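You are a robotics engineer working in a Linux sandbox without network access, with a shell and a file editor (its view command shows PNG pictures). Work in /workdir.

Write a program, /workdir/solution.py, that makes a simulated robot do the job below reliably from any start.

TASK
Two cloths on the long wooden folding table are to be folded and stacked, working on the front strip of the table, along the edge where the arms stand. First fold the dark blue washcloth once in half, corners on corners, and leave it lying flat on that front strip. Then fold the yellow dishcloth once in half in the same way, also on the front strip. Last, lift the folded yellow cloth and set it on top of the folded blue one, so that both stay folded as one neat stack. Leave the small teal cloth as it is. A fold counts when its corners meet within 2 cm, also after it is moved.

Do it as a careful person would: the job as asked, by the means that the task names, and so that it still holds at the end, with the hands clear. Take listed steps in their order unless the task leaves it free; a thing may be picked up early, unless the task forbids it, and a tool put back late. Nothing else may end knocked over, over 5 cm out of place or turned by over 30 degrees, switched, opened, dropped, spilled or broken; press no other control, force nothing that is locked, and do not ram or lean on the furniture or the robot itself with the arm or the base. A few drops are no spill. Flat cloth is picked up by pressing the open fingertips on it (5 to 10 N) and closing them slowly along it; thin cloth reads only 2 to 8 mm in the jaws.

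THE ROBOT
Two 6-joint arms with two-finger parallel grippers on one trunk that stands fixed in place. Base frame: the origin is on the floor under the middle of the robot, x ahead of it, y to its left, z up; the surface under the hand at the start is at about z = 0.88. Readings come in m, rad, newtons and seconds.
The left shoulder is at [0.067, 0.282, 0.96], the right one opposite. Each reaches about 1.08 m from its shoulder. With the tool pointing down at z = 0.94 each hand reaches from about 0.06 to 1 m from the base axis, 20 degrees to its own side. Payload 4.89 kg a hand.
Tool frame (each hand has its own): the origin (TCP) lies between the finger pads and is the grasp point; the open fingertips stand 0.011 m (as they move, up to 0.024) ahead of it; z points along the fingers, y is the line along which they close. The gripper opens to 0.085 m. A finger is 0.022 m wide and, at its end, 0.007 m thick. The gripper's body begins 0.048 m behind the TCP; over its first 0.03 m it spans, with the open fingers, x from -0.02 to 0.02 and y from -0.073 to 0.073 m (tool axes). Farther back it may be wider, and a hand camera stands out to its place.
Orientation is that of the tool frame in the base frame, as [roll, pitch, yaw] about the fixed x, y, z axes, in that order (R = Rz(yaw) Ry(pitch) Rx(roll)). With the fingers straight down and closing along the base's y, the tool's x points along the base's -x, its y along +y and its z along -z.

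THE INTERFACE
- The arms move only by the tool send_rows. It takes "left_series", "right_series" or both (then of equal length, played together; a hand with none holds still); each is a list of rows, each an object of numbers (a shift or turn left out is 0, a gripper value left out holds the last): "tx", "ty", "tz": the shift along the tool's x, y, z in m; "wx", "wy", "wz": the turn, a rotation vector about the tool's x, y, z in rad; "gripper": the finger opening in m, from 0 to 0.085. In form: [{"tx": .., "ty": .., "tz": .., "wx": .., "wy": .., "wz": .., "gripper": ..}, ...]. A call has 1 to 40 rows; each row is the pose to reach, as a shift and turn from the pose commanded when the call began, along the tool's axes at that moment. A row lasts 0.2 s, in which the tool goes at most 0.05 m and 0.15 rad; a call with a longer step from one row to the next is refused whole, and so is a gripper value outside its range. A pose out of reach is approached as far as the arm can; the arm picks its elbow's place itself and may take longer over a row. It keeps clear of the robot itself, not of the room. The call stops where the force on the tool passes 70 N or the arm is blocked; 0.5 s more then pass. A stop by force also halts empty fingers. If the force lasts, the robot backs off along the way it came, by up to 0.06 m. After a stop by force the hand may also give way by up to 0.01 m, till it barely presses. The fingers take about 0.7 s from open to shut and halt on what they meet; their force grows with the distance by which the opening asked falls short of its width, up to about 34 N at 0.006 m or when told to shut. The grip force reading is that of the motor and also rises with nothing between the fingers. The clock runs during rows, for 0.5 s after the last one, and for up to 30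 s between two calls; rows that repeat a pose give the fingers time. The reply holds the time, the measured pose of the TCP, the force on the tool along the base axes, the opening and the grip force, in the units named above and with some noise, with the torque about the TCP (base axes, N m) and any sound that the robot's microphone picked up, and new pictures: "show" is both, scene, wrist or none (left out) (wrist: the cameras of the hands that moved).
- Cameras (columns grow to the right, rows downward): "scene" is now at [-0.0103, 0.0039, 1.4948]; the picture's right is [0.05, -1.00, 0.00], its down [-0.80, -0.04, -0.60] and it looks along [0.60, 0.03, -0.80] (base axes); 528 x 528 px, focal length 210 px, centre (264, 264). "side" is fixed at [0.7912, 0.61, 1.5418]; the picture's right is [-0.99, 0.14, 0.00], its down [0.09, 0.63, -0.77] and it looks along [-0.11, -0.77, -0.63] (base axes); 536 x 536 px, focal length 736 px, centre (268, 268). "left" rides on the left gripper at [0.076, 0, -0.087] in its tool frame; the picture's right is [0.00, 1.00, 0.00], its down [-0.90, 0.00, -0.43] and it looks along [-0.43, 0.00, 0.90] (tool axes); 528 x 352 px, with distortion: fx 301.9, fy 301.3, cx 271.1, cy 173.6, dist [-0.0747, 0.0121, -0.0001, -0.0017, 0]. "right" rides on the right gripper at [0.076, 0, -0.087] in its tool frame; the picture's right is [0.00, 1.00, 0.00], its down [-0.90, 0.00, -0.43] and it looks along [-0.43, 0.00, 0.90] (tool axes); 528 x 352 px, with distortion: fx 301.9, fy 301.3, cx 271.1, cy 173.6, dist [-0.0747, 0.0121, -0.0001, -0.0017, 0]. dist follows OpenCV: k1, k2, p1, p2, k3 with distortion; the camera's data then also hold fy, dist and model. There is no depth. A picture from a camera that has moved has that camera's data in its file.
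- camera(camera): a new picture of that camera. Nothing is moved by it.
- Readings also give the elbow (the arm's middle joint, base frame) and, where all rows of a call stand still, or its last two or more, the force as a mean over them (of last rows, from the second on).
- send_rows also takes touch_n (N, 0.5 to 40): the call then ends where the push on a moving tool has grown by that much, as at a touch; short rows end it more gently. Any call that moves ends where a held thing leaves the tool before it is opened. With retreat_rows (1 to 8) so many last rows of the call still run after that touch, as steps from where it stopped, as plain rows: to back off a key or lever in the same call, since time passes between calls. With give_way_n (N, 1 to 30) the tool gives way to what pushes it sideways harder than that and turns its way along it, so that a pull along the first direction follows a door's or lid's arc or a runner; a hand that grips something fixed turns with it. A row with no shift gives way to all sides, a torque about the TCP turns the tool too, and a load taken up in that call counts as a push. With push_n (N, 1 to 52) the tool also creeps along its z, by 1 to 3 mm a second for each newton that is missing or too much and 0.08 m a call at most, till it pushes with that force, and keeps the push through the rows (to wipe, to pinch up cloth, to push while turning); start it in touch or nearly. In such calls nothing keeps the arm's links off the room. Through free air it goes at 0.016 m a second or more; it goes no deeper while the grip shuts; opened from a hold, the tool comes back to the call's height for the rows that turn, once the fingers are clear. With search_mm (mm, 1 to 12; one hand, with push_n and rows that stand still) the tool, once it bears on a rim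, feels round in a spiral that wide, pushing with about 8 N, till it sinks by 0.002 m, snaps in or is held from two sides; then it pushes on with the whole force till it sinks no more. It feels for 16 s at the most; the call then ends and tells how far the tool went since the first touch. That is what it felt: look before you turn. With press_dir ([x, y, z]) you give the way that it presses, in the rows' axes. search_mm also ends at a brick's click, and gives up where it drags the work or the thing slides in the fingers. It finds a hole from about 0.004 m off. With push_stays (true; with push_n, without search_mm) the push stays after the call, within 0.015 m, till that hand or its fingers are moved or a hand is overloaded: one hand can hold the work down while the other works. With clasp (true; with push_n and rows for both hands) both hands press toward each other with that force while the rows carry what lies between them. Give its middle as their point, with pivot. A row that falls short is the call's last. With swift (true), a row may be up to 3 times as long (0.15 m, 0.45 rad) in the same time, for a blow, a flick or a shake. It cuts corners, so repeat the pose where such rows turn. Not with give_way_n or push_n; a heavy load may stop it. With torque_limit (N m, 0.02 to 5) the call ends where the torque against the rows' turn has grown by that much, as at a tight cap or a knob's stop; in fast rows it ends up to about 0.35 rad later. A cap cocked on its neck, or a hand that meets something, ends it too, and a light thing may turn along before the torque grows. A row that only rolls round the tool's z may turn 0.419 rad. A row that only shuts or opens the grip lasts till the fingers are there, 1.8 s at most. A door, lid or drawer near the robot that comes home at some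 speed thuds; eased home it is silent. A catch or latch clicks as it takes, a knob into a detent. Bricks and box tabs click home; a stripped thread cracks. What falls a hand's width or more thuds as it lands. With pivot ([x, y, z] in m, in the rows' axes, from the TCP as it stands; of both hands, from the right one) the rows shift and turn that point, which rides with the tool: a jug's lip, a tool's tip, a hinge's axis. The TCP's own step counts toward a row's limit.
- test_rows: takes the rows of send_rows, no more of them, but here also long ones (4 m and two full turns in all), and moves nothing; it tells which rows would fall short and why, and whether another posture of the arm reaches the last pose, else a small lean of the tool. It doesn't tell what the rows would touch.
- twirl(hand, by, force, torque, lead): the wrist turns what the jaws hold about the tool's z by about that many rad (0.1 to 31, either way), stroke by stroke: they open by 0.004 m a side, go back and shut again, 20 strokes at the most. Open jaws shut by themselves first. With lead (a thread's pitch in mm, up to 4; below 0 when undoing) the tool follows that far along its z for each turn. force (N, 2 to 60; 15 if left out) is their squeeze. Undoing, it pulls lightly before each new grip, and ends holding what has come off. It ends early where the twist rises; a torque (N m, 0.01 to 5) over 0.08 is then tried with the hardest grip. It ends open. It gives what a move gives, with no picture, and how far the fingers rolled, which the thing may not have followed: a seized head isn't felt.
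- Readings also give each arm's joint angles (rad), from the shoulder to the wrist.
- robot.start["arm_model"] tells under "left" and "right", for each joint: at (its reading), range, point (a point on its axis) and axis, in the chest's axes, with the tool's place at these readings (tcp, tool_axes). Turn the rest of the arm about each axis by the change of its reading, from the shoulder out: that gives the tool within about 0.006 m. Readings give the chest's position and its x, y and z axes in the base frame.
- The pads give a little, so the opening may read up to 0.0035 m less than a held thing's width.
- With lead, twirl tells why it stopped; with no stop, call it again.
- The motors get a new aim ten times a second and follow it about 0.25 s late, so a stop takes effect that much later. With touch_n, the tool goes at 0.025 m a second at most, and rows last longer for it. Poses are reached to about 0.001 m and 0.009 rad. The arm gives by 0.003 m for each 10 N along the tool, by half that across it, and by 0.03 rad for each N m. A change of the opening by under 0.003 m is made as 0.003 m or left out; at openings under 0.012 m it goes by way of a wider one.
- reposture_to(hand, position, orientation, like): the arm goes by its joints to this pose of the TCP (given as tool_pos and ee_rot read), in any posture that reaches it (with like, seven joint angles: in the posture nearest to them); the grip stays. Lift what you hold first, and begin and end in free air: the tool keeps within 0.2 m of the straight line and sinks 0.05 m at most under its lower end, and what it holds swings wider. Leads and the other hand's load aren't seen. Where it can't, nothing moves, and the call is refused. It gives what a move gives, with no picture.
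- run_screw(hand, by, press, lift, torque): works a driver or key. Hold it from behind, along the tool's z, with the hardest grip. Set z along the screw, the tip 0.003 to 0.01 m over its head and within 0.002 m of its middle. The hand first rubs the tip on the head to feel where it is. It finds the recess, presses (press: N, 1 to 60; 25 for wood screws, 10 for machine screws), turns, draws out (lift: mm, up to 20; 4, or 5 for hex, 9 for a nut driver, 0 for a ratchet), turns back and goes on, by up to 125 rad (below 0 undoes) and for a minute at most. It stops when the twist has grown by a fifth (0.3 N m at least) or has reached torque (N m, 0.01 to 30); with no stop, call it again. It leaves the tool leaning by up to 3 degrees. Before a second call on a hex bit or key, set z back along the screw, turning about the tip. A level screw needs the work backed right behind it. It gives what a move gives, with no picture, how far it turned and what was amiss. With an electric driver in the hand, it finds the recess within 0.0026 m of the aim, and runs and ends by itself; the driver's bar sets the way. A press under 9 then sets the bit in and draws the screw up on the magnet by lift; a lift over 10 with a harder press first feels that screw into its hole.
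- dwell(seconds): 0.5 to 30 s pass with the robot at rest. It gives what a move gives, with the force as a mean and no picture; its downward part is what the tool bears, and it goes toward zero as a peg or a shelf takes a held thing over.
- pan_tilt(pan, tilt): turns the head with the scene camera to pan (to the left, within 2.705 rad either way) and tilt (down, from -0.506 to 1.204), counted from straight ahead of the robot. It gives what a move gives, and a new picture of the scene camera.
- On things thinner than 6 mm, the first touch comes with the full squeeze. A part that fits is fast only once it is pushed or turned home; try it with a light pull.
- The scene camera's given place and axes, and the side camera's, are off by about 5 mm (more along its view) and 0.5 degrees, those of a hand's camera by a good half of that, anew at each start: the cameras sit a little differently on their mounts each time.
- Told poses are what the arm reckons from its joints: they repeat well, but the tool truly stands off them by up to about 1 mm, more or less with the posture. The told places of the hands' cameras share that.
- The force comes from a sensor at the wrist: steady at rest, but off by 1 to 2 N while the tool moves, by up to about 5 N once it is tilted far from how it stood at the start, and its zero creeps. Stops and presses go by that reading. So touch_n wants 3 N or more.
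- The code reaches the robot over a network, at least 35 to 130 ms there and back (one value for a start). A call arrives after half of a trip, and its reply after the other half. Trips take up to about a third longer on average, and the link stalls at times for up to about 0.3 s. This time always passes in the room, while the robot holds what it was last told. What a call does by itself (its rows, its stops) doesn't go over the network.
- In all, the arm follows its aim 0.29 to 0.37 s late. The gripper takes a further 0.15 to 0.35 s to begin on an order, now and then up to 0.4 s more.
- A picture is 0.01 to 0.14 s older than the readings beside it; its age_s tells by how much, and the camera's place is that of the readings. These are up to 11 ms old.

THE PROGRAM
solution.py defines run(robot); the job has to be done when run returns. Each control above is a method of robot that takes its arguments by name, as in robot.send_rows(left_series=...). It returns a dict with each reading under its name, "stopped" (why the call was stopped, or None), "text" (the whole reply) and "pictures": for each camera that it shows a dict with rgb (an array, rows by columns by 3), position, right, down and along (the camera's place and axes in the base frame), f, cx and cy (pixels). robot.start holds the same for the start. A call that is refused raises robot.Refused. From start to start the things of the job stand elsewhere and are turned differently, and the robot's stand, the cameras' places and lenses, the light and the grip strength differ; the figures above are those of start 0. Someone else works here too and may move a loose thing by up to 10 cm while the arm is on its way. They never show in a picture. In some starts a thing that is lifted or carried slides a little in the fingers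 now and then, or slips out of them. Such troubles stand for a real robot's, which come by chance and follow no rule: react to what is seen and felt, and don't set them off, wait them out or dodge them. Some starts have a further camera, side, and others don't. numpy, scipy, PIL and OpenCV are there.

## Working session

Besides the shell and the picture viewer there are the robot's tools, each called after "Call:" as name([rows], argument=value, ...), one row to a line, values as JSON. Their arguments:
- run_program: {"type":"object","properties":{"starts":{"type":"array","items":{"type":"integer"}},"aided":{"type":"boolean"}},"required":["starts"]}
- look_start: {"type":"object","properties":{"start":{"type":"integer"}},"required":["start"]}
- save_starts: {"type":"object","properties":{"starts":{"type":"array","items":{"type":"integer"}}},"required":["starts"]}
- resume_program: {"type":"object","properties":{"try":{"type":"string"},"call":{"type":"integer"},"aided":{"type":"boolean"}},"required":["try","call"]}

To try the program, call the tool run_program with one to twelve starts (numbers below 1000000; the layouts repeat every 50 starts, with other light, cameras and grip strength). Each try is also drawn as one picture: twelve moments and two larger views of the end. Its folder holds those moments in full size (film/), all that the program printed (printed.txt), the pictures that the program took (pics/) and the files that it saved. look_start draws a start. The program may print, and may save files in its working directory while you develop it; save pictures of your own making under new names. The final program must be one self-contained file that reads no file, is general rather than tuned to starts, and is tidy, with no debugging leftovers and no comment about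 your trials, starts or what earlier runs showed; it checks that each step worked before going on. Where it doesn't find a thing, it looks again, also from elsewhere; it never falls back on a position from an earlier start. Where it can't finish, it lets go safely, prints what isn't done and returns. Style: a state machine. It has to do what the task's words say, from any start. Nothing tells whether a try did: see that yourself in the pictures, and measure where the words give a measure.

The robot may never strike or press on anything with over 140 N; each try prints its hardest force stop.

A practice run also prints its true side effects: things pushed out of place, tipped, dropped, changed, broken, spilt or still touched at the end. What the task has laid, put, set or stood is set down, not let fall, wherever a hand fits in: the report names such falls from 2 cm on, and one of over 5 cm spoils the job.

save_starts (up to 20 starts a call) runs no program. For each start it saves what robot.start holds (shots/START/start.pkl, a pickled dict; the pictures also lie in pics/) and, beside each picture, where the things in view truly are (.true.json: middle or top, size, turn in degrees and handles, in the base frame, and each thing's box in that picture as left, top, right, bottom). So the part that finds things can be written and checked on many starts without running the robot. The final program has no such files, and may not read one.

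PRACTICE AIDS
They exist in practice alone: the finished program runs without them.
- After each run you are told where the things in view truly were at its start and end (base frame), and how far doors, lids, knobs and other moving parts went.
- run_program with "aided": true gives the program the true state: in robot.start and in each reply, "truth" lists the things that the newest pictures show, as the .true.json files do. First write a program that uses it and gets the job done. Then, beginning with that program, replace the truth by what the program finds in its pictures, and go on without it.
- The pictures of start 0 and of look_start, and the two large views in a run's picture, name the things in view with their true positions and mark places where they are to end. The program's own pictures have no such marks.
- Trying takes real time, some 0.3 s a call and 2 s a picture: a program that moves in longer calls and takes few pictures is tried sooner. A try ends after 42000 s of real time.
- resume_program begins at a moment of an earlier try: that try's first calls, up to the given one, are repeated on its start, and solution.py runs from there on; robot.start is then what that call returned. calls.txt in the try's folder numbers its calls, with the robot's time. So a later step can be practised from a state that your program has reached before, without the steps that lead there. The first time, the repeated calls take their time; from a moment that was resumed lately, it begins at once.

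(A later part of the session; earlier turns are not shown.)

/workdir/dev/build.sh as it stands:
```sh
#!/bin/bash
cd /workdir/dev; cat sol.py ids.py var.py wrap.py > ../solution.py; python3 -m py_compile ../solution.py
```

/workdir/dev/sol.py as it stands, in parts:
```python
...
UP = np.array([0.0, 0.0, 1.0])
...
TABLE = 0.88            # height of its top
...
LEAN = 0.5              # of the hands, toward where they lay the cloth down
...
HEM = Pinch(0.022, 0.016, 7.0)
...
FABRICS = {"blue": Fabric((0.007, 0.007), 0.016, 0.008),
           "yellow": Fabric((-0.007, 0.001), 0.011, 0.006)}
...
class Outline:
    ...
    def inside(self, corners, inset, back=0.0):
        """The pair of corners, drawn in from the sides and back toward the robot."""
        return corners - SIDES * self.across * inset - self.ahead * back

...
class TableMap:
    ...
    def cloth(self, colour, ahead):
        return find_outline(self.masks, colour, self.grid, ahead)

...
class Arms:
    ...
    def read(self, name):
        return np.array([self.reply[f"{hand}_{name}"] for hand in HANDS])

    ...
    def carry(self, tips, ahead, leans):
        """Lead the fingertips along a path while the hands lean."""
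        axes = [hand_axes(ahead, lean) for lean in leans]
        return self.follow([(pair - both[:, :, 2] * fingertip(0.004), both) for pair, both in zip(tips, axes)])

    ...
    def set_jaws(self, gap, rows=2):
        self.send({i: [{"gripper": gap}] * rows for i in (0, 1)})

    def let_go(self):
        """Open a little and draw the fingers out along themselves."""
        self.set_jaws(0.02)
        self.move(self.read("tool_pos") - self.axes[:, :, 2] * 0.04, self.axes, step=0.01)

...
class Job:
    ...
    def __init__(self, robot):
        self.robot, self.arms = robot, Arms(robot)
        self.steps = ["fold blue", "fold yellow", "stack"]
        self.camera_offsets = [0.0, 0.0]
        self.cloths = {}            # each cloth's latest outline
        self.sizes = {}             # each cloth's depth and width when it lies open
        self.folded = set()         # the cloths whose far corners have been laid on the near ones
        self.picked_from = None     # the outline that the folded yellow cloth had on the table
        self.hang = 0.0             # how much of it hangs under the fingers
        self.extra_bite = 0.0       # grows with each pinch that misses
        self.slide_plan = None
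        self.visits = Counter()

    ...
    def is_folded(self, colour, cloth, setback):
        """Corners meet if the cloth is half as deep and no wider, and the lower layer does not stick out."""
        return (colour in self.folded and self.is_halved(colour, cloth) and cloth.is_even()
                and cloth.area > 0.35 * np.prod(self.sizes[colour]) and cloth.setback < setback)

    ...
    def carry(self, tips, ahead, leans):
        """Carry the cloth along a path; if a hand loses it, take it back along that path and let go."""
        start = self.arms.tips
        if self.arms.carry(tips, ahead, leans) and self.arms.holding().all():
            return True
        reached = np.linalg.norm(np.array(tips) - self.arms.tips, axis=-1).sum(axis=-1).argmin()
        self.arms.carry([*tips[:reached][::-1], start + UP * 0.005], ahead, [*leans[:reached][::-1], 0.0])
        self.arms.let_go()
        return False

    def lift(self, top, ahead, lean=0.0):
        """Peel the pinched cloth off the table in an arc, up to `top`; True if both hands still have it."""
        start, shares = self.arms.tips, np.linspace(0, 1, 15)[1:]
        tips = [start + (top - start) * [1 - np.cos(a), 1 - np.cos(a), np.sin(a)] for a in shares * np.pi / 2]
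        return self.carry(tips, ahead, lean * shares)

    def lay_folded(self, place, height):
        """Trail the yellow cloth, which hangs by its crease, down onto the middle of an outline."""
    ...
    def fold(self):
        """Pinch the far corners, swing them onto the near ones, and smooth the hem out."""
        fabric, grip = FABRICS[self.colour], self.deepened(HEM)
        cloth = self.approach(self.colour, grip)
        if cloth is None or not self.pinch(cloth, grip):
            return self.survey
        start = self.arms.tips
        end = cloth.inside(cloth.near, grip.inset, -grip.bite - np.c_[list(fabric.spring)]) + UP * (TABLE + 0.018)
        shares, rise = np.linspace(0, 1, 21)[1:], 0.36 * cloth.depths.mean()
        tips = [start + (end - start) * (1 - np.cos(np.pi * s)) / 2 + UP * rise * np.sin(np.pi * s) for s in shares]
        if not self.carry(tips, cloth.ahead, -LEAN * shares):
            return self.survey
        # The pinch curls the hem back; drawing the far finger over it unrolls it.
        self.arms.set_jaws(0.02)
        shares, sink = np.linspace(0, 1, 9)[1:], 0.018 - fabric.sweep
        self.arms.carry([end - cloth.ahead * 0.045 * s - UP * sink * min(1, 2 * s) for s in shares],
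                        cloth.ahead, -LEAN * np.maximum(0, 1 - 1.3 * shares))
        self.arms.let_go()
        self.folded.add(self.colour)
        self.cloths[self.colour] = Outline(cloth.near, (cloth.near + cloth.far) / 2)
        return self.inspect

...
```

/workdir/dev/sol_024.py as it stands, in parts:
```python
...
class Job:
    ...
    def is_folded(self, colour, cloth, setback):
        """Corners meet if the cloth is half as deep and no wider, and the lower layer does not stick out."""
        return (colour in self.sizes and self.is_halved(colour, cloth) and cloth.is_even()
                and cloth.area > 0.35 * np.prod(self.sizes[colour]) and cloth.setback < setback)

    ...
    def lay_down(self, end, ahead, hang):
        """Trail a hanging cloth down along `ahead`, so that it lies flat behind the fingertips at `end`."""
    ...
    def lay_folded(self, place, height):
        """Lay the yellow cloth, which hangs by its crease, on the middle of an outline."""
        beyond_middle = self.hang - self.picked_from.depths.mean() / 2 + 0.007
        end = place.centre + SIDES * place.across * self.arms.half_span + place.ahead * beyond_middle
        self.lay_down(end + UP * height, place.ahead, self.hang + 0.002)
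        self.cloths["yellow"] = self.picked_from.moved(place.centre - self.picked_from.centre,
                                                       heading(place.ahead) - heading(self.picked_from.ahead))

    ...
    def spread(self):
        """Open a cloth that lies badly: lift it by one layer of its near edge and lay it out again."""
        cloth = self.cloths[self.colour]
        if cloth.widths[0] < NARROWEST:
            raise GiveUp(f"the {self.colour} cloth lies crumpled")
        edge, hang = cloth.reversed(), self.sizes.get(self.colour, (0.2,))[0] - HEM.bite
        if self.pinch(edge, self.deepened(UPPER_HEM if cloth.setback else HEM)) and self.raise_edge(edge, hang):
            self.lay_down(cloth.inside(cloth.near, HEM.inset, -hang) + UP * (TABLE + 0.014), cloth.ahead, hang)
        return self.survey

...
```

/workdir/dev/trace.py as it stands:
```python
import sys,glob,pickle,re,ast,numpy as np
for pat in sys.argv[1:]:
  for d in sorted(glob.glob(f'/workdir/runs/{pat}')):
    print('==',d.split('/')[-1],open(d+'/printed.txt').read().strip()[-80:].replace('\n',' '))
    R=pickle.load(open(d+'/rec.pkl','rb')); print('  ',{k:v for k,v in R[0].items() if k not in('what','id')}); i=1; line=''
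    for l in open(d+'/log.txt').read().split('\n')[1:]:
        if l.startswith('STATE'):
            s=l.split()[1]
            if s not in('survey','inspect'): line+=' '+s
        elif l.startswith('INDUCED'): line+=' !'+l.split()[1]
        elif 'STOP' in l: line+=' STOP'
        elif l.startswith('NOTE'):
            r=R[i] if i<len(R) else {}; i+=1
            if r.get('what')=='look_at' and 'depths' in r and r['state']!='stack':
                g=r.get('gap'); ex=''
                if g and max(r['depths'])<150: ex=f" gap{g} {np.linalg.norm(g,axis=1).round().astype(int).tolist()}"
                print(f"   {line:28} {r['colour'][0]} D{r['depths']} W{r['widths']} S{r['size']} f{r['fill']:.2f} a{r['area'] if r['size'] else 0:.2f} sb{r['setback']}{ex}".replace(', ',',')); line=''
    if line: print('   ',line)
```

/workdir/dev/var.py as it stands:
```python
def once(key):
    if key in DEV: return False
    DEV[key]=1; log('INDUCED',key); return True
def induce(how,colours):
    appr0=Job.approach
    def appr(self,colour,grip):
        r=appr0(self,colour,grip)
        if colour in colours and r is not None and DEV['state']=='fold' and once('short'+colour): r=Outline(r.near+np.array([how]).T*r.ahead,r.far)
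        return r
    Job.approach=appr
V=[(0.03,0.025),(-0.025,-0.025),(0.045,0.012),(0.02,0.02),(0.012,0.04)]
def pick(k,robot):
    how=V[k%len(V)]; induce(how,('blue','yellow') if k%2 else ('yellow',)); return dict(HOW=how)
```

```bash
cd /workdir/dev; cp sol.py sol_025.py; cp sol_024.py sol.py; python3 - <<'E'
s=open('sol.py').read()
def rep(a,b):
    global s
    assert s.count(a)==1,a
    s=s.replace(a,b)
rep('''        self.arms.carry(tips, ahead, leans)
        self.arms.let_go()

    def lay_folded(''','''        self.arms.carry(tips, ahead, leans)

    def smooth_out(self, end, ahead, sense):
        """Release a hem at `end` and draw the trailing fingers over it, which unrolls the pinch's curl.

        The stroke goes along `ahead` if `sense` is 1, and against it if -1.
        """
        shares, sink = np.linspace(0, 1, 9)[1:], end[0, 2] - TABLE - FABRICS[self.colour].sweep
        self.arms.set_jaws(0.02)
        self.arms.carry([end + sense * ahead * 0.045 * s - UP * sink * min(1, 2 * s) for s in shares],
                        ahead, sense * LEAN * np.maximum(0, 1 - 1.3 * shares))
        self.arms.let_go()

    def lay_folded(''')
rep('''        self.lay_down(end + UP * height, place.ahead, self.hang + 0.002)
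''','''        self.lay_down(end + UP * height, place.ahead, self.hang + 0.002)
        self.arms.let_go()
''')
rep('''        # The pinch curls the hem back; drawing the far finger over it unrolls it.
        self.arms.set_jaws(0.02)
        shares, sink = np.linspace(0, 1, 9)[1:], 0.018 - fabric.sweep
        self.arms.carry([end - cloth.ahead * 0.045 * s - UP * sink * min(1, 2 * s) for s in shares],
                        cloth.ahead, -LEAN * np.maximum(0, 1 - 1.3 * shares))
        self.arms.let_go()
''','''        self.smooth_out(end, cloth.ahead, -1)
        self.folded.add(self.colour)
''')
rep('''            self.lay_down(cloth.inside(cloth.near, HEM.inset, -hang) + UP * (TABLE + 0.014), cloth.ahead, hang)
''','''            end = cloth.inside(cloth.near, HEM.inset, 0.015 - hang) + UP * (TABLE + 0.018)
            self.lay_down(end, cloth.ahead, hang)
            self.smooth_out(end, cloth.ahead, 1)
            self.folded.discard(self.colour)
''')
rep('''        return (colour in self.sizes and self.is_halved''','''        return (colour in self.folded and self.is_halved''')
rep('''        self.picked_from = None     #''','''        self.folded = set()         # the cloths whose far corners have been laid on the near ones
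        self.picked_from = None     #''')
open('sol.py','w').write(s)
E
sed -i "s/('blue','yellow') if k%2 else ('yellow',)/('blue','yellow') if k==5 else ('yellow',)/" var.py; bash build.sh
```

```text
(no output)
```

Call:
run_program(starts=[0,1,2,4,5], aided=true)

```text
start 0: the program ran to its end; ended at 218 s after 134 calls; force stops 0; side effects: none; picture: runs/026_start0/film.png
truly, at the start (base frame, m): blue washcloth middle [0.528, 0.038, 0.883], its own corners [[0.421, 0.135, 0.883], [0.429, -0.063, 0.883], [0.628, -0.055, 0.884], [0.62, 0.142, 0.884]], 100% lying open; folding table front top [0.495, 0.04, 0.88], turned -90.0 degrees; yellow dishcloth middle [0.528, -0.262, 0.881], its own corners [[0.434, -0.168, 0.881], [0.421, -0.336, 0.881], [0.617, -0.352, 0.883], [0.631, -0.185, 0.881]], 100% lying open; sponge middle [0.625, 0.37, 0.896]; stain brush middle [0.625, 0.24, 0.897], turned -80.0 degrees; kitchen scale tare button middle [0.664, -0.385, 0.899], slid to -0.0 (shut 0.0, open 0.002); dosing cup middle [0.735, 0.41, 0.91], turned -90.0 degrees; kitchen scale middle [0.75, -0.33, 0.889], turned -90.0 degrees; brass door key middle [0.785, 0.245, 0.881], turned -70.0 degrees; sock drawer middle [0.597, -0.18, 0.75], slid to -0.0 (shut 0.0, open 0.336); teal baby washcloth middle [0.699, 0.577, 0.883], its own corners [[0.627, 0.649, 0.884], [0.629, 0.511, 0.883], [0.766, 0.508, 0.885], [0.765, 0.646, 0.883]], 100% lying open; stain kit drawer middle [0.597, 0.26, 0.75], slid to 0.0 (shut 0.0, open 0.336); detergent pump middle [1.017, 0.34, 1.046], slid to -0.0 (shut 0.0, open 0.018); clothes peg leg middle [0.933, -0.233, 0.889], turned to -0.0 degrees (shut 0.0, open 22.0); clothes peg middle [0.935, -0.222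, 0.889], turned 0.0 degrees; clothes peg middle [0.935, -0.256, 0.889], turned 0.0 degrees
truly, at the end (base frame, m): blue washcloth middle [0.472, 0.037, 0.886], its own corners [[0.424, 0.136, 0.883], [0.431, -0.062, 0.883], [0.426, -0.059, 0.895], [0.423, 0.137, 0.894]], 55% lying open; folding table front top [0.495, 0.04, 0.88], turned -90.0 degrees; yellow dishcloth middle [0.466, 0.039, 0.898], its own corners [[0.421, 0.124, 0.9], [0.438, -0.041, 0.893], [0.447, -0.046, 0.898], [0.427, 0.119, 0.897]], 39% lying open; stain brush middle [0.625, 0.24, 0.897], turned -80.0 degrees; sponge middle [0.625, 0.37, 0.896]; kitchen scale tare button middle [0.664, -0.385, 0.899], slid to -0.0 (shut 0.0, open 0.002); kitchen scale middle [0.75, -0.33, 0.889], turned -90.0 degrees; dosing cup middle [0.735, 0.41, 0.91], turned -90.0 degrees; stain kit drawer middle [0.597, 0.26, 0.75], slid to 0.0 (shut 0.0, open 0.336); sock drawer middle [0.597, -0.18, 0.75], slid to -0.0 (shut 0.0, open 0.336)
truly, parts that move: kitchen scale tare button slides from 0 (shut) to 2 (open) mm: -0 at the start, -0 to -0 on the way, -0 at the end; sock drawer slides from 0 (shut) to 336 (open) mm: -0 at the start, -0 to -0 on the way, -0 at the end; stain kit drawer slides from 0 (shut) to 336 (open) mm: 0 at the start, 0 to 0 on the way, 0 at the end; detergent pump slides from 0 (shut) to 18 (open) mm: -0 at the start, -0 to -0 on the way, -0 at the end; clothes peg leg turns from 0 (shut) to 22 (open) degrees: -0 at the start, -0 to -0 on the way, -0 at the end; clothes peg leg turns from 0 (shut) to 22 (open) degrees: -0 at the start, -0 to -0 on the way, -0 at the end; clothes peg leg turns from 0 (shut) to 22 (open) degrees: -0 at the start, -0 to -0 on the way, -0 at the end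; spare pacs drawer slides from 0 (shut) to 336 (open) mm: 0 at the start, 0 to 0 on the way, 0 at the end

start 1: the program ran to its end; ended at 328 s after 202 calls; force stops 0; side effects: none; picture: runs/026_start1/film.png
truly, at the start (base frame, m): blue washcloth middle [0.578, 0.088, 0.883], its own corners [[0.471, 0.185, 0.883], [0.479, -0.013, 0.883], [0.678, -0.005, 0.884], [0.67, 0.192, 0.884]], 100% lying open; folding table front top [0.545, 0.09, 0.88], turned -90.0 degrees; yellow dishcloth middle [0.578, -0.212, 0.881], its own corners [[0.484, -0.118, 0.881], [0.471, -0.286, 0.881], [0.667, -0.302, 0.883], [0.681, -0.135, 0.881]], 100% lying open; sponge middle [0.586, 0.42, 0.896]; dosing cup middle [0.696, 0.46, 0.91], turned -90.0 degrees; stain brush middle [0.586, 0.29, 0.897], turned -80.0 degrees; kitchen scale tare button middle [0.714, -0.335, 0.899], slid to -0.0 (shut 0.0, open 0.002); brass door key middle [0.835, 0.295, 0.881], turned -70.0 degrees; kitchen scale middle [0.8, -0.28, 0.889], turned -90.0 degrees; teal baby washcloth middle [0.749, 0.627, 0.883], its own corners [[0.677, 0.699, 0.884], [0.679, 0.561, 0.883], [0.816, 0.558, 0.885], [0.815, 0.696, 0.883]], 100% lying open; sock drawer middle [0.647, -0.13, 0.75], slid to -0.0 (shut 0.0, open 0.336); stain kit drawer middle [0.647, 0.31, 0.75], slid to 0.0 (shut 0.0, open 0.336)
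truly, at the end (base frame, m): blue washcloth middle [0.525, 0.087, 0.886], its own corners [[0.474, 0.185, 0.883], [0.482, -0.012, 0.883], [0.484, -0.011, 0.896], [0.476, 0.184, 0.891]], 54% lying open; folding table front top [0.545, 0.09, 0.88], turned -90.0 degrees; yellow dishcloth middle [0.52, 0.086, 0.899], its own corners [[0.483, 0.166, 0.893], [0.503, 0.008, 0.9], [0.497, 0.005, 0.898], [0.488, 0.17, 0.9]], 36% lying open; stain brush middle [0.586, 0.29, 0.897], turned -80.0 degrees; sponge middle [0.586, 0.42, 0.896]; kitchen scale tare button middle [0.724, -0.333, 0.899], slid to -0.0 (shut 0.0, open 0.002); dosing cup middle [0.696, 0.46, 0.91], turned -90.0 degrees; kitchen scale middle [0.817, -0.291, 0.889], turned -98.0 degrees; brass door key middle [0.835, 0.295, 0.881], turned -70.0 degrees; stain kit drawer middle [0.647, 0.31, 0.75], slid to 0.0 (shut 0.0, open 0.336); sock drawer middle [0.647, -0.13, 0.75], slid to -0.0 (shut 0.0, open 0.336)
truly, parts that move: kitchen scale tare button slides from 0 (shut) to 2 (open) mm: -0 at the start, -0 to -0 on the way, -0 at the end; sock drawer slides from 0 (shut) to 336 (open) mm: -0 at the start, -0 to -0 on the way, -0 at the end; stain kit drawer slides from 0 (shut) to 336 (open) mm: 0 at the start, 0 to 0 on the way, 0 at the end; clothes peg leg turns from 0 (shut) to 22 (open) degrees: -0 at the start, -0 to -0 on the way, -0 at the end; clothes peg leg turns from 0 (shut) to 22 (open) degrees: -0 at the start, -0 to -0 on the way, -0 at the end; spare pacs drawer slides from 0 (shut) to 336 (open) mm: 0 at the start, 0 to 0 on the way, 0 at the end; clothes peg leg turns from 0 (shut) to 22 (open) degrees: -0 at the start, -0 to -0 on the way, -0 at the end; clothes peg leg turns from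 0 (shut) to 22 (open) degrees: -0 at the start, -0 to -0 on the way, -0 at the end
Not done: stack (the yellow cloth's corners have come apart on the stack).

start 2: the program ran to its end; ended at 100 s after 64 calls; force stops 0; side effects: none; picture: runs/026_start2/film.png
truly, at the start (base frame, m): blue washcloth middle [0.628, 0.088, 0.883], its own corners [[0.521, 0.185, 0.883], [0.529, -0.013, 0.883], [0.728, -0.005, 0.884], [0.72, 0.192, 0.884]], 100% lying open; folding table front top [0.595, 0.09, 0.88], turned -90.0 degrees; yellow dishcloth middle [0.628, -0.212, 0.881], its own corners [[0.534, -0.118, 0.881], [0.521, -0.286, 0.881], [0.717, -0.302, 0.883], [0.731, -0.135, 0.881]], 100% lying open; kitchen scale tare button middle [0.764, -0.335, 0.899], slid to -0.0 (shut 0.0, open 0.002); kitchen scale middle [0.85, -0.28, 0.889], turned -90.0 degrees; stain brush middle [0.625, 0.29, 0.897], turned -80.0 degrees; sponge middle [0.625, 0.42, 0.896]; dosing cup middle [0.735, 0.46, 0.91], turned -90.0 degrees; sock drawer middle [0.697, -0.13, 0.75], slid to -0.0 (shut 0.0, open 0.336); hand crank washer lid middle [0.941, -0.57, 1.056], turned to -0.0 degrees (shut 0.0, open 105.0); hand washer crank middle [0.95, -0.585, 1.001], turned to -0.0 degrees (shut 0.0, open 360.0); clothes peg leg middle [1.033, -0.251, 0.889], turned to -0.0 degrees (shut 0.0, open 22.0); clothes peg middle [1.035, -0.24, 0.889], turned 0.0 degrees; hand crank washer middle [0.961, -0.57, 0.967], turned -90.0 degrees; clothes peg leg middle [1.033, -0.217, 0.889], turned to -0.0 degrees (shut 0.0, open 22.0); clothes peg middle [1.035, -0.206, 0.889], turned 0.0 degrees
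truly, at the end (base frame, m): blue washcloth middle [0.575, 0.085, 0.886], its own corners [[0.522, 0.183, 0.883], [0.532, -0.014, 0.883], [0.535, -0.012, 0.896], [0.528, 0.184, 0.891]], 54% lying open; folding table front top [0.595, 0.09, 0.88], turned -90.0 degrees; yellow dishcloth middle [0.581, -0.209, 0.883], its own corners [[0.503, -0.116, 0.881], [0.489, -0.283, 0.881], [0.611, -0.294, 0.89], [0.604, -0.131, 0.89]], 75% lying open; stain brush middle [0.625, 0.29, 0.897], turned -80.0 degrees; sponge middle [0.625, 0.42, 0.896]; kitchen scale tare button middle [0.764, -0.335, 0.899], slid to -0.0 (shut 0.0, open 0.002); dosing cup middle [0.735, 0.46, 0.91], turned -90.0 degrees; kitchen scale middle [0.85, -0.28, 0.889], turned -90.0 degrees; sock drawer middle [0.697, -0.13, 0.75], slid to -0.0 (shut 0.0, open 0.336); stain kit drawer middle [0.697, 0.31, 0.75], slid to 0.0 (shut 0.0, open 0.336); brass door key middle [0.885, 0.295, 0.881], turned -70.0 degrees
truly, parts that move: kitchen scale tare button slides from 0 (shut) to 2 (open) mm: -0 at the start, -0 to -0 on the way, -0 at the end; sock drawer slides from 0 (shut) to 336 (open) mm: -0 at the start, -0 to -0 on the way, -0 at the end; hand crank washer lid turns from 0 (shut) to 105 (open) degrees: -0 at the start, -0 to -0 on the way, -0 at the end; hand washer crank turns from 0 (shut) to 360 (open) degrees: -0 at the start, -0 to -0 on the way, -0 at the end; clothes peg leg turns from 0 (shut) to 22 (open) degrees: -0 at the start, -0 to -0 on the way, -0 at the end; clothes peg leg turns from 0 (shut) to 22 (open) degrees: -0 at the start, -0 to -0 on the way, -0 at the end; stain kit drawer slides from 0 (shut) to 336 (open) mm: 0 at the start, 0 to 0 on the way, 0 at the end; clothes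 peg leg turns from 0 (shut) to 22 (open) degrees: -0 at the start, -0 to -0 on the way, -0 at the end
Not done: fold yellow, stack (row 1 steps farther than a row can; nothing moved).

start 4: the program ran to its end; ended at 221 s after 144 calls; force stops 0; side effects: none; picture: runs/026_start4/film.png
truly, at the start (base frame, m): blue washcloth middle [0.628, 0.088, 0.883], its own corners [[0.521, 0.185, 0.883], [0.529, -0.013, 0.883], [0.728, -0.005, 0.884], [0.72, 0.192, 0.884]], 100% lying open; folding table front top [0.595, 0.09, 0.88], turned -90.0 degrees; yellow dishcloth middle [0.628, -0.212, 0.881], its own corners [[0.534, -0.118, 0.881], [0.521, -0.286, 0.881], [0.717, -0.302, 0.883], [0.731, -0.135, 0.881]], 100% lying open; stain brush middle [0.659, 0.29, 0.897], turned -80.0 degrees; kitchen scale tare button middle [0.764, -0.335, 0.899], slid to -0.0 (shut 0.0, open 0.002); sponge middle [0.659, 0.42, 0.896]; kitchen scale middle [0.85, -0.28, 0.889], turned -90.0 degrees; sock drawer middle [0.697, -0.13, 0.75], slid to -0.0 (shut 0.0, open 0.336); dosing cup middle [0.769, 0.46, 0.91], turned -90.0 degrees
truly, at the end (base frame, m): blue washcloth middle [0.575, 0.086, 0.886], its own corners [[0.526, 0.186, 0.883], [0.53, -0.012, 0.883], [0.53, -0.009, 0.895], [0.529, 0.186, 0.891]], 54% lying open; folding table front top [0.595, 0.09, 0.88], turned -90.0 degrees; yellow dishcloth middle [0.57, 0.09, 0.899], its own corners [[0.534, 0.175, 0.9], [0.534, 0.009, 0.896], [0.548, 0.012, 0.897], [0.544, 0.176, 0.9]], 37% lying open; stain brush middle [0.659, 0.29, 0.897], turned -80.0 degrees; sponge middle [0.659, 0.42, 0.896]; kitchen scale tare button middle [0.764, -0.335, 0.899], slid to -0.0 (shut 0.0, open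 0.002); kitchen scale middle [0.85, -0.28, 0.889], turned -90.0 degrees; dosing cup middle [0.769, 0.46, 0.91], turned -90.0 degrees; stain kit drawer middle [0.697, 0.31, 0.75], slid to 0.0 (shut 0.0, open 0.336); sock drawer middle [0.697, -0.13, 0.75], slid to -0.0 (shut 0.0, open 0.336); brass door key middle [0.885, 0.295, 0.881], turned -70.0 degrees
truly, parts that move: kitchen scale tare button slides from 0 (shut) to 2 (open) mm: -0 at the start, -0 to -0 on the way, -0 at the end; sock drawer slides from 0 (shut) to 336 (open) mm: -0 at the start, -0 to -0 on the way, -0 at the end; stain kit drawer slides from 0 (shut) to 336 (open) mm: 0 at the start, 0 to 0 on the way, 0 at the end; clothes peg leg turns from 0 (shut) to 22 (open) degrees: -0 at the start, -0 to -0 on the way, -0 at the end; clothes peg leg turns from 0 (shut) to 22 (open) degrees: -0 at the start, -0 to -0 on the way, -0 at the end; clothes peg leg turns from 0 (shut) to 22 (open) degrees: -0 at the start, -0 to -0 on the way, -0 at the end; spare pacs drawer slides from 0 (shut) to 336 (open) mm: 0 at the start, 0 to 0 on the way, 0 at the end; clothes peg leg turns from 0 (shut) to 22 (open) degrees: -0 at the start, -0 to -0 on the way, -0 at the end

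start 5: the program ran to its end; ended at 167 s after 100 calls; force stops 0; side effects: none; picture: runs/026_start5/film.png
truly, at the start (base frame, m): blue washcloth middle [0.578, 0.038, 0.883], its own corners [[0.471, 0.135, 0.883], [0.479, -0.063, 0.883], [0.678, -0.055, 0.884], [0.67, 0.142, 0.884]], 100% lying open; folding table front top [0.545, 0.04, 0.88], turned -90.0 degrees; yellow dishcloth middle [0.578, -0.262, 0.881], its own corners [[0.484, -0.168, 0.881], [0.471, -0.336, 0.881], [0.667, -0.352, 0.883], [0.681, -0.185, 0.881]], 100% lying open; stain brush middle [0.672, 0.24, 0.897], turned -80.0 degrees; sponge middle [0.672, 0.37, 0.896]; brass door key middle [0.835, 0.245, 0.881], turned -70.0 degrees; dosing cup middle [0.782, 0.41, 0.91], turned -90.0 degrees; stain kit drawer middle [0.647, 0.26, 0.75], slid to 0.0 (shut 0.0, open 0.336); kitchen scale tare button middle [0.714, -0.385, 0.899], slid to -0.0 (shut 0.0, open 0.002); sock drawer middle [0.647, -0.18, 0.75], slid to -0.0 (shut 0.0, open 0.336); kitchen scale middle [0.8, -0.33, 0.889], turned -90.0 degrees; laundry soap bar middle [1.0, 0.07, 0.898], turned -90.0 degrees; softener pump middle [1.067, 0.19, 1.046], slid to -0.0 (shut 0.0, open 0.018); soap dish middle [1.0, 0.07, 0.886], turned -90.0 degrees; teal baby washcloth middle [0.749, 0.577, 0.883], its own corners [[0.677, 0.649, 0.884], [0.679, 0.511, 0.883], [0.816, 0.508, 0.885], [0.815, 0.646, 0.883]], 100% lying open; detergent pump middle [1.067, 0.34, 1.046], slid to -0.0 (shut 0.0, open 0.018)
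truly, at the end (base frame, m): blue washcloth middle [0.525, 0.037, 0.887], its own corners [[0.48, 0.137, 0.883], [0.483, -0.06, 0.883], [0.478, -0.059, 0.895], [0.475, 0.137, 0.895]], 54% lying open; folding table front top [0.545, 0.04, 0.88], turned -90.0 degrees; yellow dishcloth middle [0.538, -0.239, 0.883], its own corners [[0.466, -0.141, 0.881], [0.441, -0.306, 0.881], [0.559, -0.325, 0.883], [0.57, -0.162, 0.888]], 75% lying open; stain brush middle [0.672, 0.24, 0.897], turned -80.0 degrees; sponge middle [0.672, 0.37, 0.896]; kitchen scale tare button middle [0.714, -0.385, 0.899], slid to -0.0 (shut 0.0, open 0.002); kitchen scale middle [0.8, -0.33, 0.889], turned -90.0 degrees; dosing cup middle [0.782, 0.41, 0.91], turned -90.0 degrees; brass door key middle [0.835, 0.245, 0.881], turned -70.0 degrees; stain kit drawer middle [0.647, 0.26, 0.75], slid to 0.0 (shut 0.0, open 0.336); sock drawer middle [0.647, -0.18, 0.75], slid to -0.0 (shut 0.0, open 0.336)
truly, parts that move: stain kit drawer slides from 0 (shut) to 336 (open) mm: 0 at the start, 0 to 0 on the way, 0 at the end; kitchen scale tare button slides from 0 (shut) to 2 (open) mm: -0 at the start, -0 to -0 on the way, -0 at the end; sock drawer slides from 0 (shut) to 336 (open) mm: -0 at the start, -0 to -0 on the way, -0 at the end; softener pump slides from 0 (shut) to 18 (open) mm: -0 at the start, -0 to -0 on the way, -0 at the end; detergent pump slides from 0 (shut) to 18 (open) mm: -0 at the start, -0 to -0 on the way, -0 at the end; clothes peg leg turns from 0 (shut) to 22 (open) degrees: -0 at the start, -0 to -0 on the way, -0 at the end; clothes peg leg turns from 0 (shut) to 22 (open) degrees: -0 at the start, -0 to -0 on the way, -0 at the end; clothes peg leg turns from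 0 (shut) to 22 (open) degrees: -0 at the start, -0 to -0 on the way, -0 at the end
Not done: fold yellow, stack (row 1 steps farther than a row can; nothing moved).
```

```bash
cd /workdir; python3 dev/trace.py '026_start*' | cut -c1-130 | grep -v "S0 f" | grep -v HOW; for s in 2 5; do grep -v NOTE runs/026_start$s/log.txt | tail -11 | cut -c1-140; done
```

```text
== 026_start0 
    fold                        b D[98,99] W[189,194] S[196,192] f0.93 a0.53 sb0 gap[[0,1,12],[-5,3,13]] [12,14]
    fold !shortyellow           y D[99,96] W[164,170] S[195,165] f0.96 a0.52 sb21 gap[[22,-2,11],[16,2,10]] [25,19]
    spread                      y D[156,144] W[163,167] S[195,165] f0.95 a0.80 sb0
    spread                      y D[183,171] W[162,163] S[195,165] f0.92 a0.96 sb11
    fold                        y D[96,87] W[163,171] S[195,165] f0.92 a0.48 sb0 gap[[11,-4,-2],[10,-4,4]] [12,11]
                                y D[96,88] W[163,170] S[195,165] f0.92 a0.48 sb6 gap[[11,-4,-2],[10,-4,4]] [12,11]
    grasp_crease stack check_stack y D[73,67] W[166,168] S[195,165] f0.92 a0.37 sb7 gap[[6,-5,-3],[9,-5,5]] [8,11]
== 026_start1 Not done: stack (the yellow cloth's corners have come apart on the stack).
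    fold                        b D[95,99] W[197,205] S[194,200] f0.93 a0.53 sb0 gap[[2,-1,9],[2,1,13]] [9,13]
    fold !shortyellow           y D[105,110] W[172,178] S[195,173] f0.92 a0.60 sb0 gap[[-27,3,10],[-30,6,8]] [29,32]
    spread slide                y D[182,185] W[173,172] S[195,173] f0.93 a1.00 sb0
    fold STOP                   y D[175,184] W[173,171] S[195,173] f0.92 a0.98 sb0
    fold                        y D[77,76] W[176,178] S[195,173] f0.96 a0.41 sb38 gap[[36,-4,3],[29,1,9]] [36,30]
    spread                      y D[148,148] W[173,167] S[195,173] f0.94 a0.78 sb0 gap[[145,4,0],[142,11,0]] [145,142]
    spread slide                y D[165,163] W[169,173] S[195,173] f0.91 a0.90 sb44
    fold                        y D[78,83] W[170,177] S[195,173] f0.92 a0.44 sb6 gap[[1,3,6],[3,-2,-6]] [7,7]
                                y D[78,83] W[170,178] S[195,173] f0.92 a0.44 sb6 gap[[1,3,6],[3,-2,-6]] [7,7]
    grasp_crease stack check_stack y D[62,62] W[170,172] S[195,173] f0.89 a0.34 sb11 gap[[5,4,7],[-6,-3,-2]] [9,7]
== 026_start2 ot done: fold yellow, stack (row 1 steps farther than a row can; nothing moved).
    fold                        b D[94,99] W[193,199] S[195,195] f0.93 a0.52 sb0 gap[[6,1,8],[3,2,13]] [10,13]
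    fold !shortyellow           y D[94,103] W[168,175] S[195,168] f0.92 a0.53 sb25 gap[[17,-9,10],[27,-4,9]] [22,29]
     spread
== 026_start4 
    fold                        b D[98,97] W[193,198] S[196,195] f0.93 a0.52 sb0 gap[[3,0,8],[0,3,12]] [9,12]
    fold !shortyellow           y D[99,94] W[168,173] S[195,169] f0.95 a0.51 sb23 gap[[24,1,10],[16,7,10]] [26,20]
    spread                      y D[152,144] W[167,172] S[195,169] f0.95 a0.78 sb0
    spread                      y D[172,165] W[164,169] S[195,169] f0.92 a0.91 sb17
    fold                        y D[91,86] W[164,173] S[195,169] f0.94 a0.47 sb0 gap[[12,3,5],[13,5,1]] [13,14]
    slide                       y D[89,86] W[165,174] S[195,169] f0.93 a0.48 sb0 gap[[13,1,2],[13,5,0]] [13,14]
    grasp_crease stack check_stack y D[67,65] W[165,169] S[195,169] f0.92 a0.36 sb0 gap[[10,1,0],[14,3,1]] [10,14]
== 026_start5 ot done: fold yellow, stack (row 1 steps farther than a row can; nothing moved).
    fold !shortblue             b D[100,98] W[187,191] S[195,188] f0.96 a0.52 sb13 gap[[21,3,12],[16,4,12]] [24,20]
    spread                      b D[194,195] W[187,187] S[195,188] f0.95 a1.03 sb0
    fold                        b D[97,99] W[187,193] S[195,188] f0.94 a0.53 sb0 gap[[-5,0,12],[-5,1,12]] [13,13]
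    fold !shortyellow           y D[97,97] W[161,167] S[195,162] f0.96 a0.52 sb19 gap[[21,-2,11],[11,3,9]] [24,15]
     spread
   [77.1] push [532, -140, 913] Fz=0.5 g=57.3 gf=0.1 | [521, -276, 914] Fz=0.5 g=57.6 gf=0.0 
   [78.8] push [532, -140, 907] Fz=0.7 g=57.3 gf=0.2 | [521, -276, 909] Fz=0.6 g=57.6 gf=0.0 
   [80.5] push [531, -140, 905] Fz=3.9 g=57.6 gf=1.2 | [520, -276, 905] Fz=2.8 g=57.6 gf=0.1 
   [82.6] push [552, -141, 906] Fz=7.0 g=13.5 gf=0.5 | [542, -277, 906] Fz=6.5 g=14.4 gf=0.1 
   [84.3] push [557, -141, 907] Fz=3.4 g=3.6 gf=6.7 | [548, -277, 907] Fz=4.6 g=2.1 gf=36.1 
   [87.6] move [654, -143, 1134] Fz=0.1 g=3.6 gf=6.1 | [654, -282, 1136] Fz=0.2 g=2.1 gf=35.7 
   [90.4] move [457, -137, 1134] Fz=-0.1 g=3.6 gf=6.5 | [446, -272, 1133] Fz=0.3 g=2.1 gf=35.5 
   [94.1] move [624, -143, 956] Fz=0.2 g=3.3 gf=6.3 | [622, -280, 951] Fz=0.5 g=2.1 gf=35.6 
   [95.6] move [624, -143, 956] Fz=0.1 g=20.4 gf=0.1 | [622, -280, 951] Fz=0.5 g=20.1 gf=0.0 
   [96.7] move [622, -142, 966] Fz=-0.4 g=20.4 gf=0.0 | [622, -280, 990] Fz=-0.2 g=20.1 gf=0.1 
   [99.7] move [549, 220, 1140] Fz=0.5 g=20.4 gf=0.0 | [550, -220, 1140] Fz=-0.5 g=20.1 gf=0.1 
   [143.9] push [489, -174, 909] Fz=0.8 g=57.6 gf=0.0 | [473, -302, 906] Fz=-0.5 g=57.1 gf=0.1 
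   [145.7] push [488, -174, 905] Fz=0.9 g=57.6 gf=0.6 | [473, -302, 904] Fz=3.7 g=57.6 gf=1.3 
   [147.5] push [488, -174, 904] Fz=2.9 g=57.6 gf=0.3 | [472, -301, 904] Fz=4.1 g=57.6 gf=0.5 
   [149.1] push [509, -176, 906] Fz=5.9 g=13.2 gf=0.0 | [493, -303, 905] Fz=5.3 g=16.1 gf=0.8 
   [150.9] push [515, -177, 908] Fz=4.2 g=3.6 gf=7.8 | [498, -304, 907] Fz=4.8 g=3.6 gf=5.0 
   [154.6] move [604, -188, 1133] Fz=0.7 g=3.6 gf=7.9 | [603, -316, 1136] Fz=-1.7 g=2.4 gf=38.2 
   [157.6] move [415, -164, 1134] Fz=0.3 g=3.6 gf=7.7 | [400, -291, 1134] Fz=-0.4 g=2.4 gf=38.3 
   [161.6] move [582, -183, 957] Fz=0.7 g=3.6 gf=8.1 | [573, -314, 950] Fz=-0.4 g=2.4 gf=37.9 
   [163.2] move [582, -183, 957] Fz=1.0 g=19.7 gf=0.0 | [573, -314, 950] Fz=-0.6 g=20.4 gf=0.1 
   [164.2] move [581, -182, 967] Fz=0.7 g=19.7 gf=0.1 | [574, -314, 990] Fz=-0.5 g=20.4 gf=0.0 
   [167.4] move [550, 220, 1139] Fz=0.8 g=19.7 gf=0.0 | [551, -220, 1140] Fz=-2.1 g=20.4 gf=0.1 
```

```bash
cd /workdir; grep -n "STOP" -B22 -A3 runs/026_start1/log.txt | cut -c1-230 | sed "s/'what'.*'near'/near/" ; grep -n "STOP" -B8 -A2 runs/024_start5/log.txt | cut -c1-200 | grep -v NOTE
```

```text
69-   [104.6] move [551, 220, 1140] Fz=-0.3 g=20.5 gf=0.0 | [550, -220, 1140] Fz=-0.6 g=19.5 gf=0.1 
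70-STATE slide ['fold yellow']
71-   [108.0] move [551, 220, 1140] Fz=-0.2 g=20.5 gf=0.0 | [507, -197, 972] Fz=0.1 g=84.8 gf=0.0 
72-   [109.5] move [551, 220, 1140] Fz=-0.4 g=20.5 gf=0.1 | [507, -196, 909] Fz=0.1 g=84.8 gf=0.0 
73-   [111.2] push [551, 220, 1140] Fz=-0.4 g=20.5 gf=0.0 | [507, -196, 900] Fz=0.0 g=84.8 gf=0.1 
74-   [113.0] push [551, 220, 1140] Fz=-0.6 g=20.5 gf=0.0 | [506, -196, 892] Fz=1.5 g=85.3 gf=0.9 
75-   [114.8] push [551, 220, 1140] Fz=-0.5 g=20.5 gf=0.1 | [506, -196, 892] Fz=4.3 g=85.5 gf=1.0 
76-   [116.3] push [551, 220, 1141] Fz=-0.4 g=20.5 gf=0.1 | [537, -191, 892] Fz=5.5 g=85.5 gf=1.0 
77-STATE survey ['fold yellow']
78-   [117.6] move [551, 220, 1140] Fz=-0.6 g=20.5 gf=0.0 | [537, -191, 988] Fz=-0.7 g=85.3 gf=0.0 
79-   [119.2] move [550, 220, 1140] Fz=0.1 g=20.5 gf=0.0 | [550, -221, 1140] Fz=-0.9 g=85.3 gf=0.1 
80-STATE inspect ['fold yellow']
81-   [122.5] move [541, -121, 1048] Fz=0.2 g=0.0 gf=22.7 | [533, -257, 1050] Fz=0.1 g=0.0 gf=22.5 
82-NOTE {near: [[463, -105], [456, -278]], 'far': [[645, -119], [641, -291]], 'setback': 0, 'fill': 0.926, 'area': 0.998, 'si
83-STATE fold ['fold yellow']
84-   [124.5] move [640, -135, 966] Fz=0.0 g=34.0 gf=0.0 | [637, -275, 965] Fz=0.1 g=34.0 gf=0.1 
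85-NOTE {near: [[463, -105], [456, -278]], 'far': [[646, -118], [640, -289]], 'setback': 0, 'fill': 0.0, 'area': 0.0, 'size': [
86-   [126.4] move [640, -134, 923] Fz=0.2 g=34.0 gf=0.0 | [636, -274, 924] Fz=-0.1 g=34.0 gf=0.1 
87-   [128.2] push [640, -134, 909] Fz=0.4 g=34.0 gf=0.0 | [635, -274, 910] Fz=-0.2 g=34.0 gf=0.0 
88-   [129.9] push [640, -134, 904] Fz=9.1 g=34.5 gf=1.4 | [636, -274, 904] Fz=8.6 g=34.5 gf=1.3 
89-   [131.4] push [631, -134, 905] Fz=7.3 g=14.0 gf=0.1 | [627, -273, 905] Fz=5.9 g=14.7 gf=0.2 
90-   [133.2] push [627, -134, 905] Fz=7.5 g=3.5 gf=6.6 | [623, -273, 906] Fz=6.2 g=6.7 gf=12.4 
91:   [135.3] move [576, -130, 967] Fz=0.0 g=3.5 gf=6.8 | [573, -270, 967] Fz=-1.0 g=0.0 gf=22.9 STOP stopped in row 8 (right hand): the held thing left the tool; the commanded pose is now the measured one
92-   [137.4] move [627, -134, 911] Fz=0.1 g=3.5 gf=6.8 | [622, -273, 911] Fz=-0.9 g=0.0 gf=22.6 
93-   [139.2] move [627, -134, 910] Fz=0.4 g=19.5 gf=0.0 | [622, -273, 911] Fz=-0.5 g=20.0 gf=0.0 
94-   [140.9] move [626, -134, 951] Fz=-0.2 g=19.5 gf=0.0 | [622, -273, 951] Fz=-0.7 g=20.0 gf=0.0 
125-STATE spread ['fold yellow']
126-   [201.0] move [478, -213, 920] Fz=0.2 g=56.9 gf=0.1 | [494, -336, 919] Fz=-0.7 g=57.1 gf=0.0 
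127-   [202.8] push [478, -213, 916] Fz=0.4 g=56.9 gf=0.2 | [492, -336, 912] Fz=-0.6 g=57.1 gf=0.0 
128-   [204.5] push [477, -213, 912] Fz=1.3 g=56.9 gf=0.0 | [492, -336, 905] Fz=-0.6 g=57.1 gf=0.0 
129-   [206.3] push [477, -213, 908] Fz=0.5 g=56.9 gf=0.1 | [492, -336, 904] Fz=4.3 g=57.6 gf=0.8 
130-   [208.1] push [476, -214, 904] Fz=3.2 g=56.9 gf=0.5 | [492, -336, 904] Fz=3.0 g=57.6 gf=0.7 
131-   [210.4] push [496, -211, 906] Fz=7.4 g=13.9 gf=0.3 | [512, -333, 905] Fz=8.5 g=14.9 gf=1.6 
132-   [212.2] push [502, -210, 906] Fz=4.8 g=5.5 gf=5.0 | [518, -332, 906] Fz=5.3 g=4.1 gf=6.9 
133:   [213.6] move [508, -208, 988] Fz=-0.1 g=0.0 gf=30.3 | [523, -332, 988] Fz=-1.3 g=3.6 gf=5.9 STOP stopped in row 4 (left hand): the held thing left the tool; the commanded pose is now the measur
134-   [215.0] move [498, -210, 912] Fz=0.6 g=0.0 gf=30.2 | [515, -332, 912] Fz=-0.5 g=3.6 gf=5.1 
135-   [216.6] move [498, -210, 912] Fz=0.7 g=19.9 gf=0.1 | [515, -332, 912] Fz=-0.9 g=19.7 gf=0.0 
```

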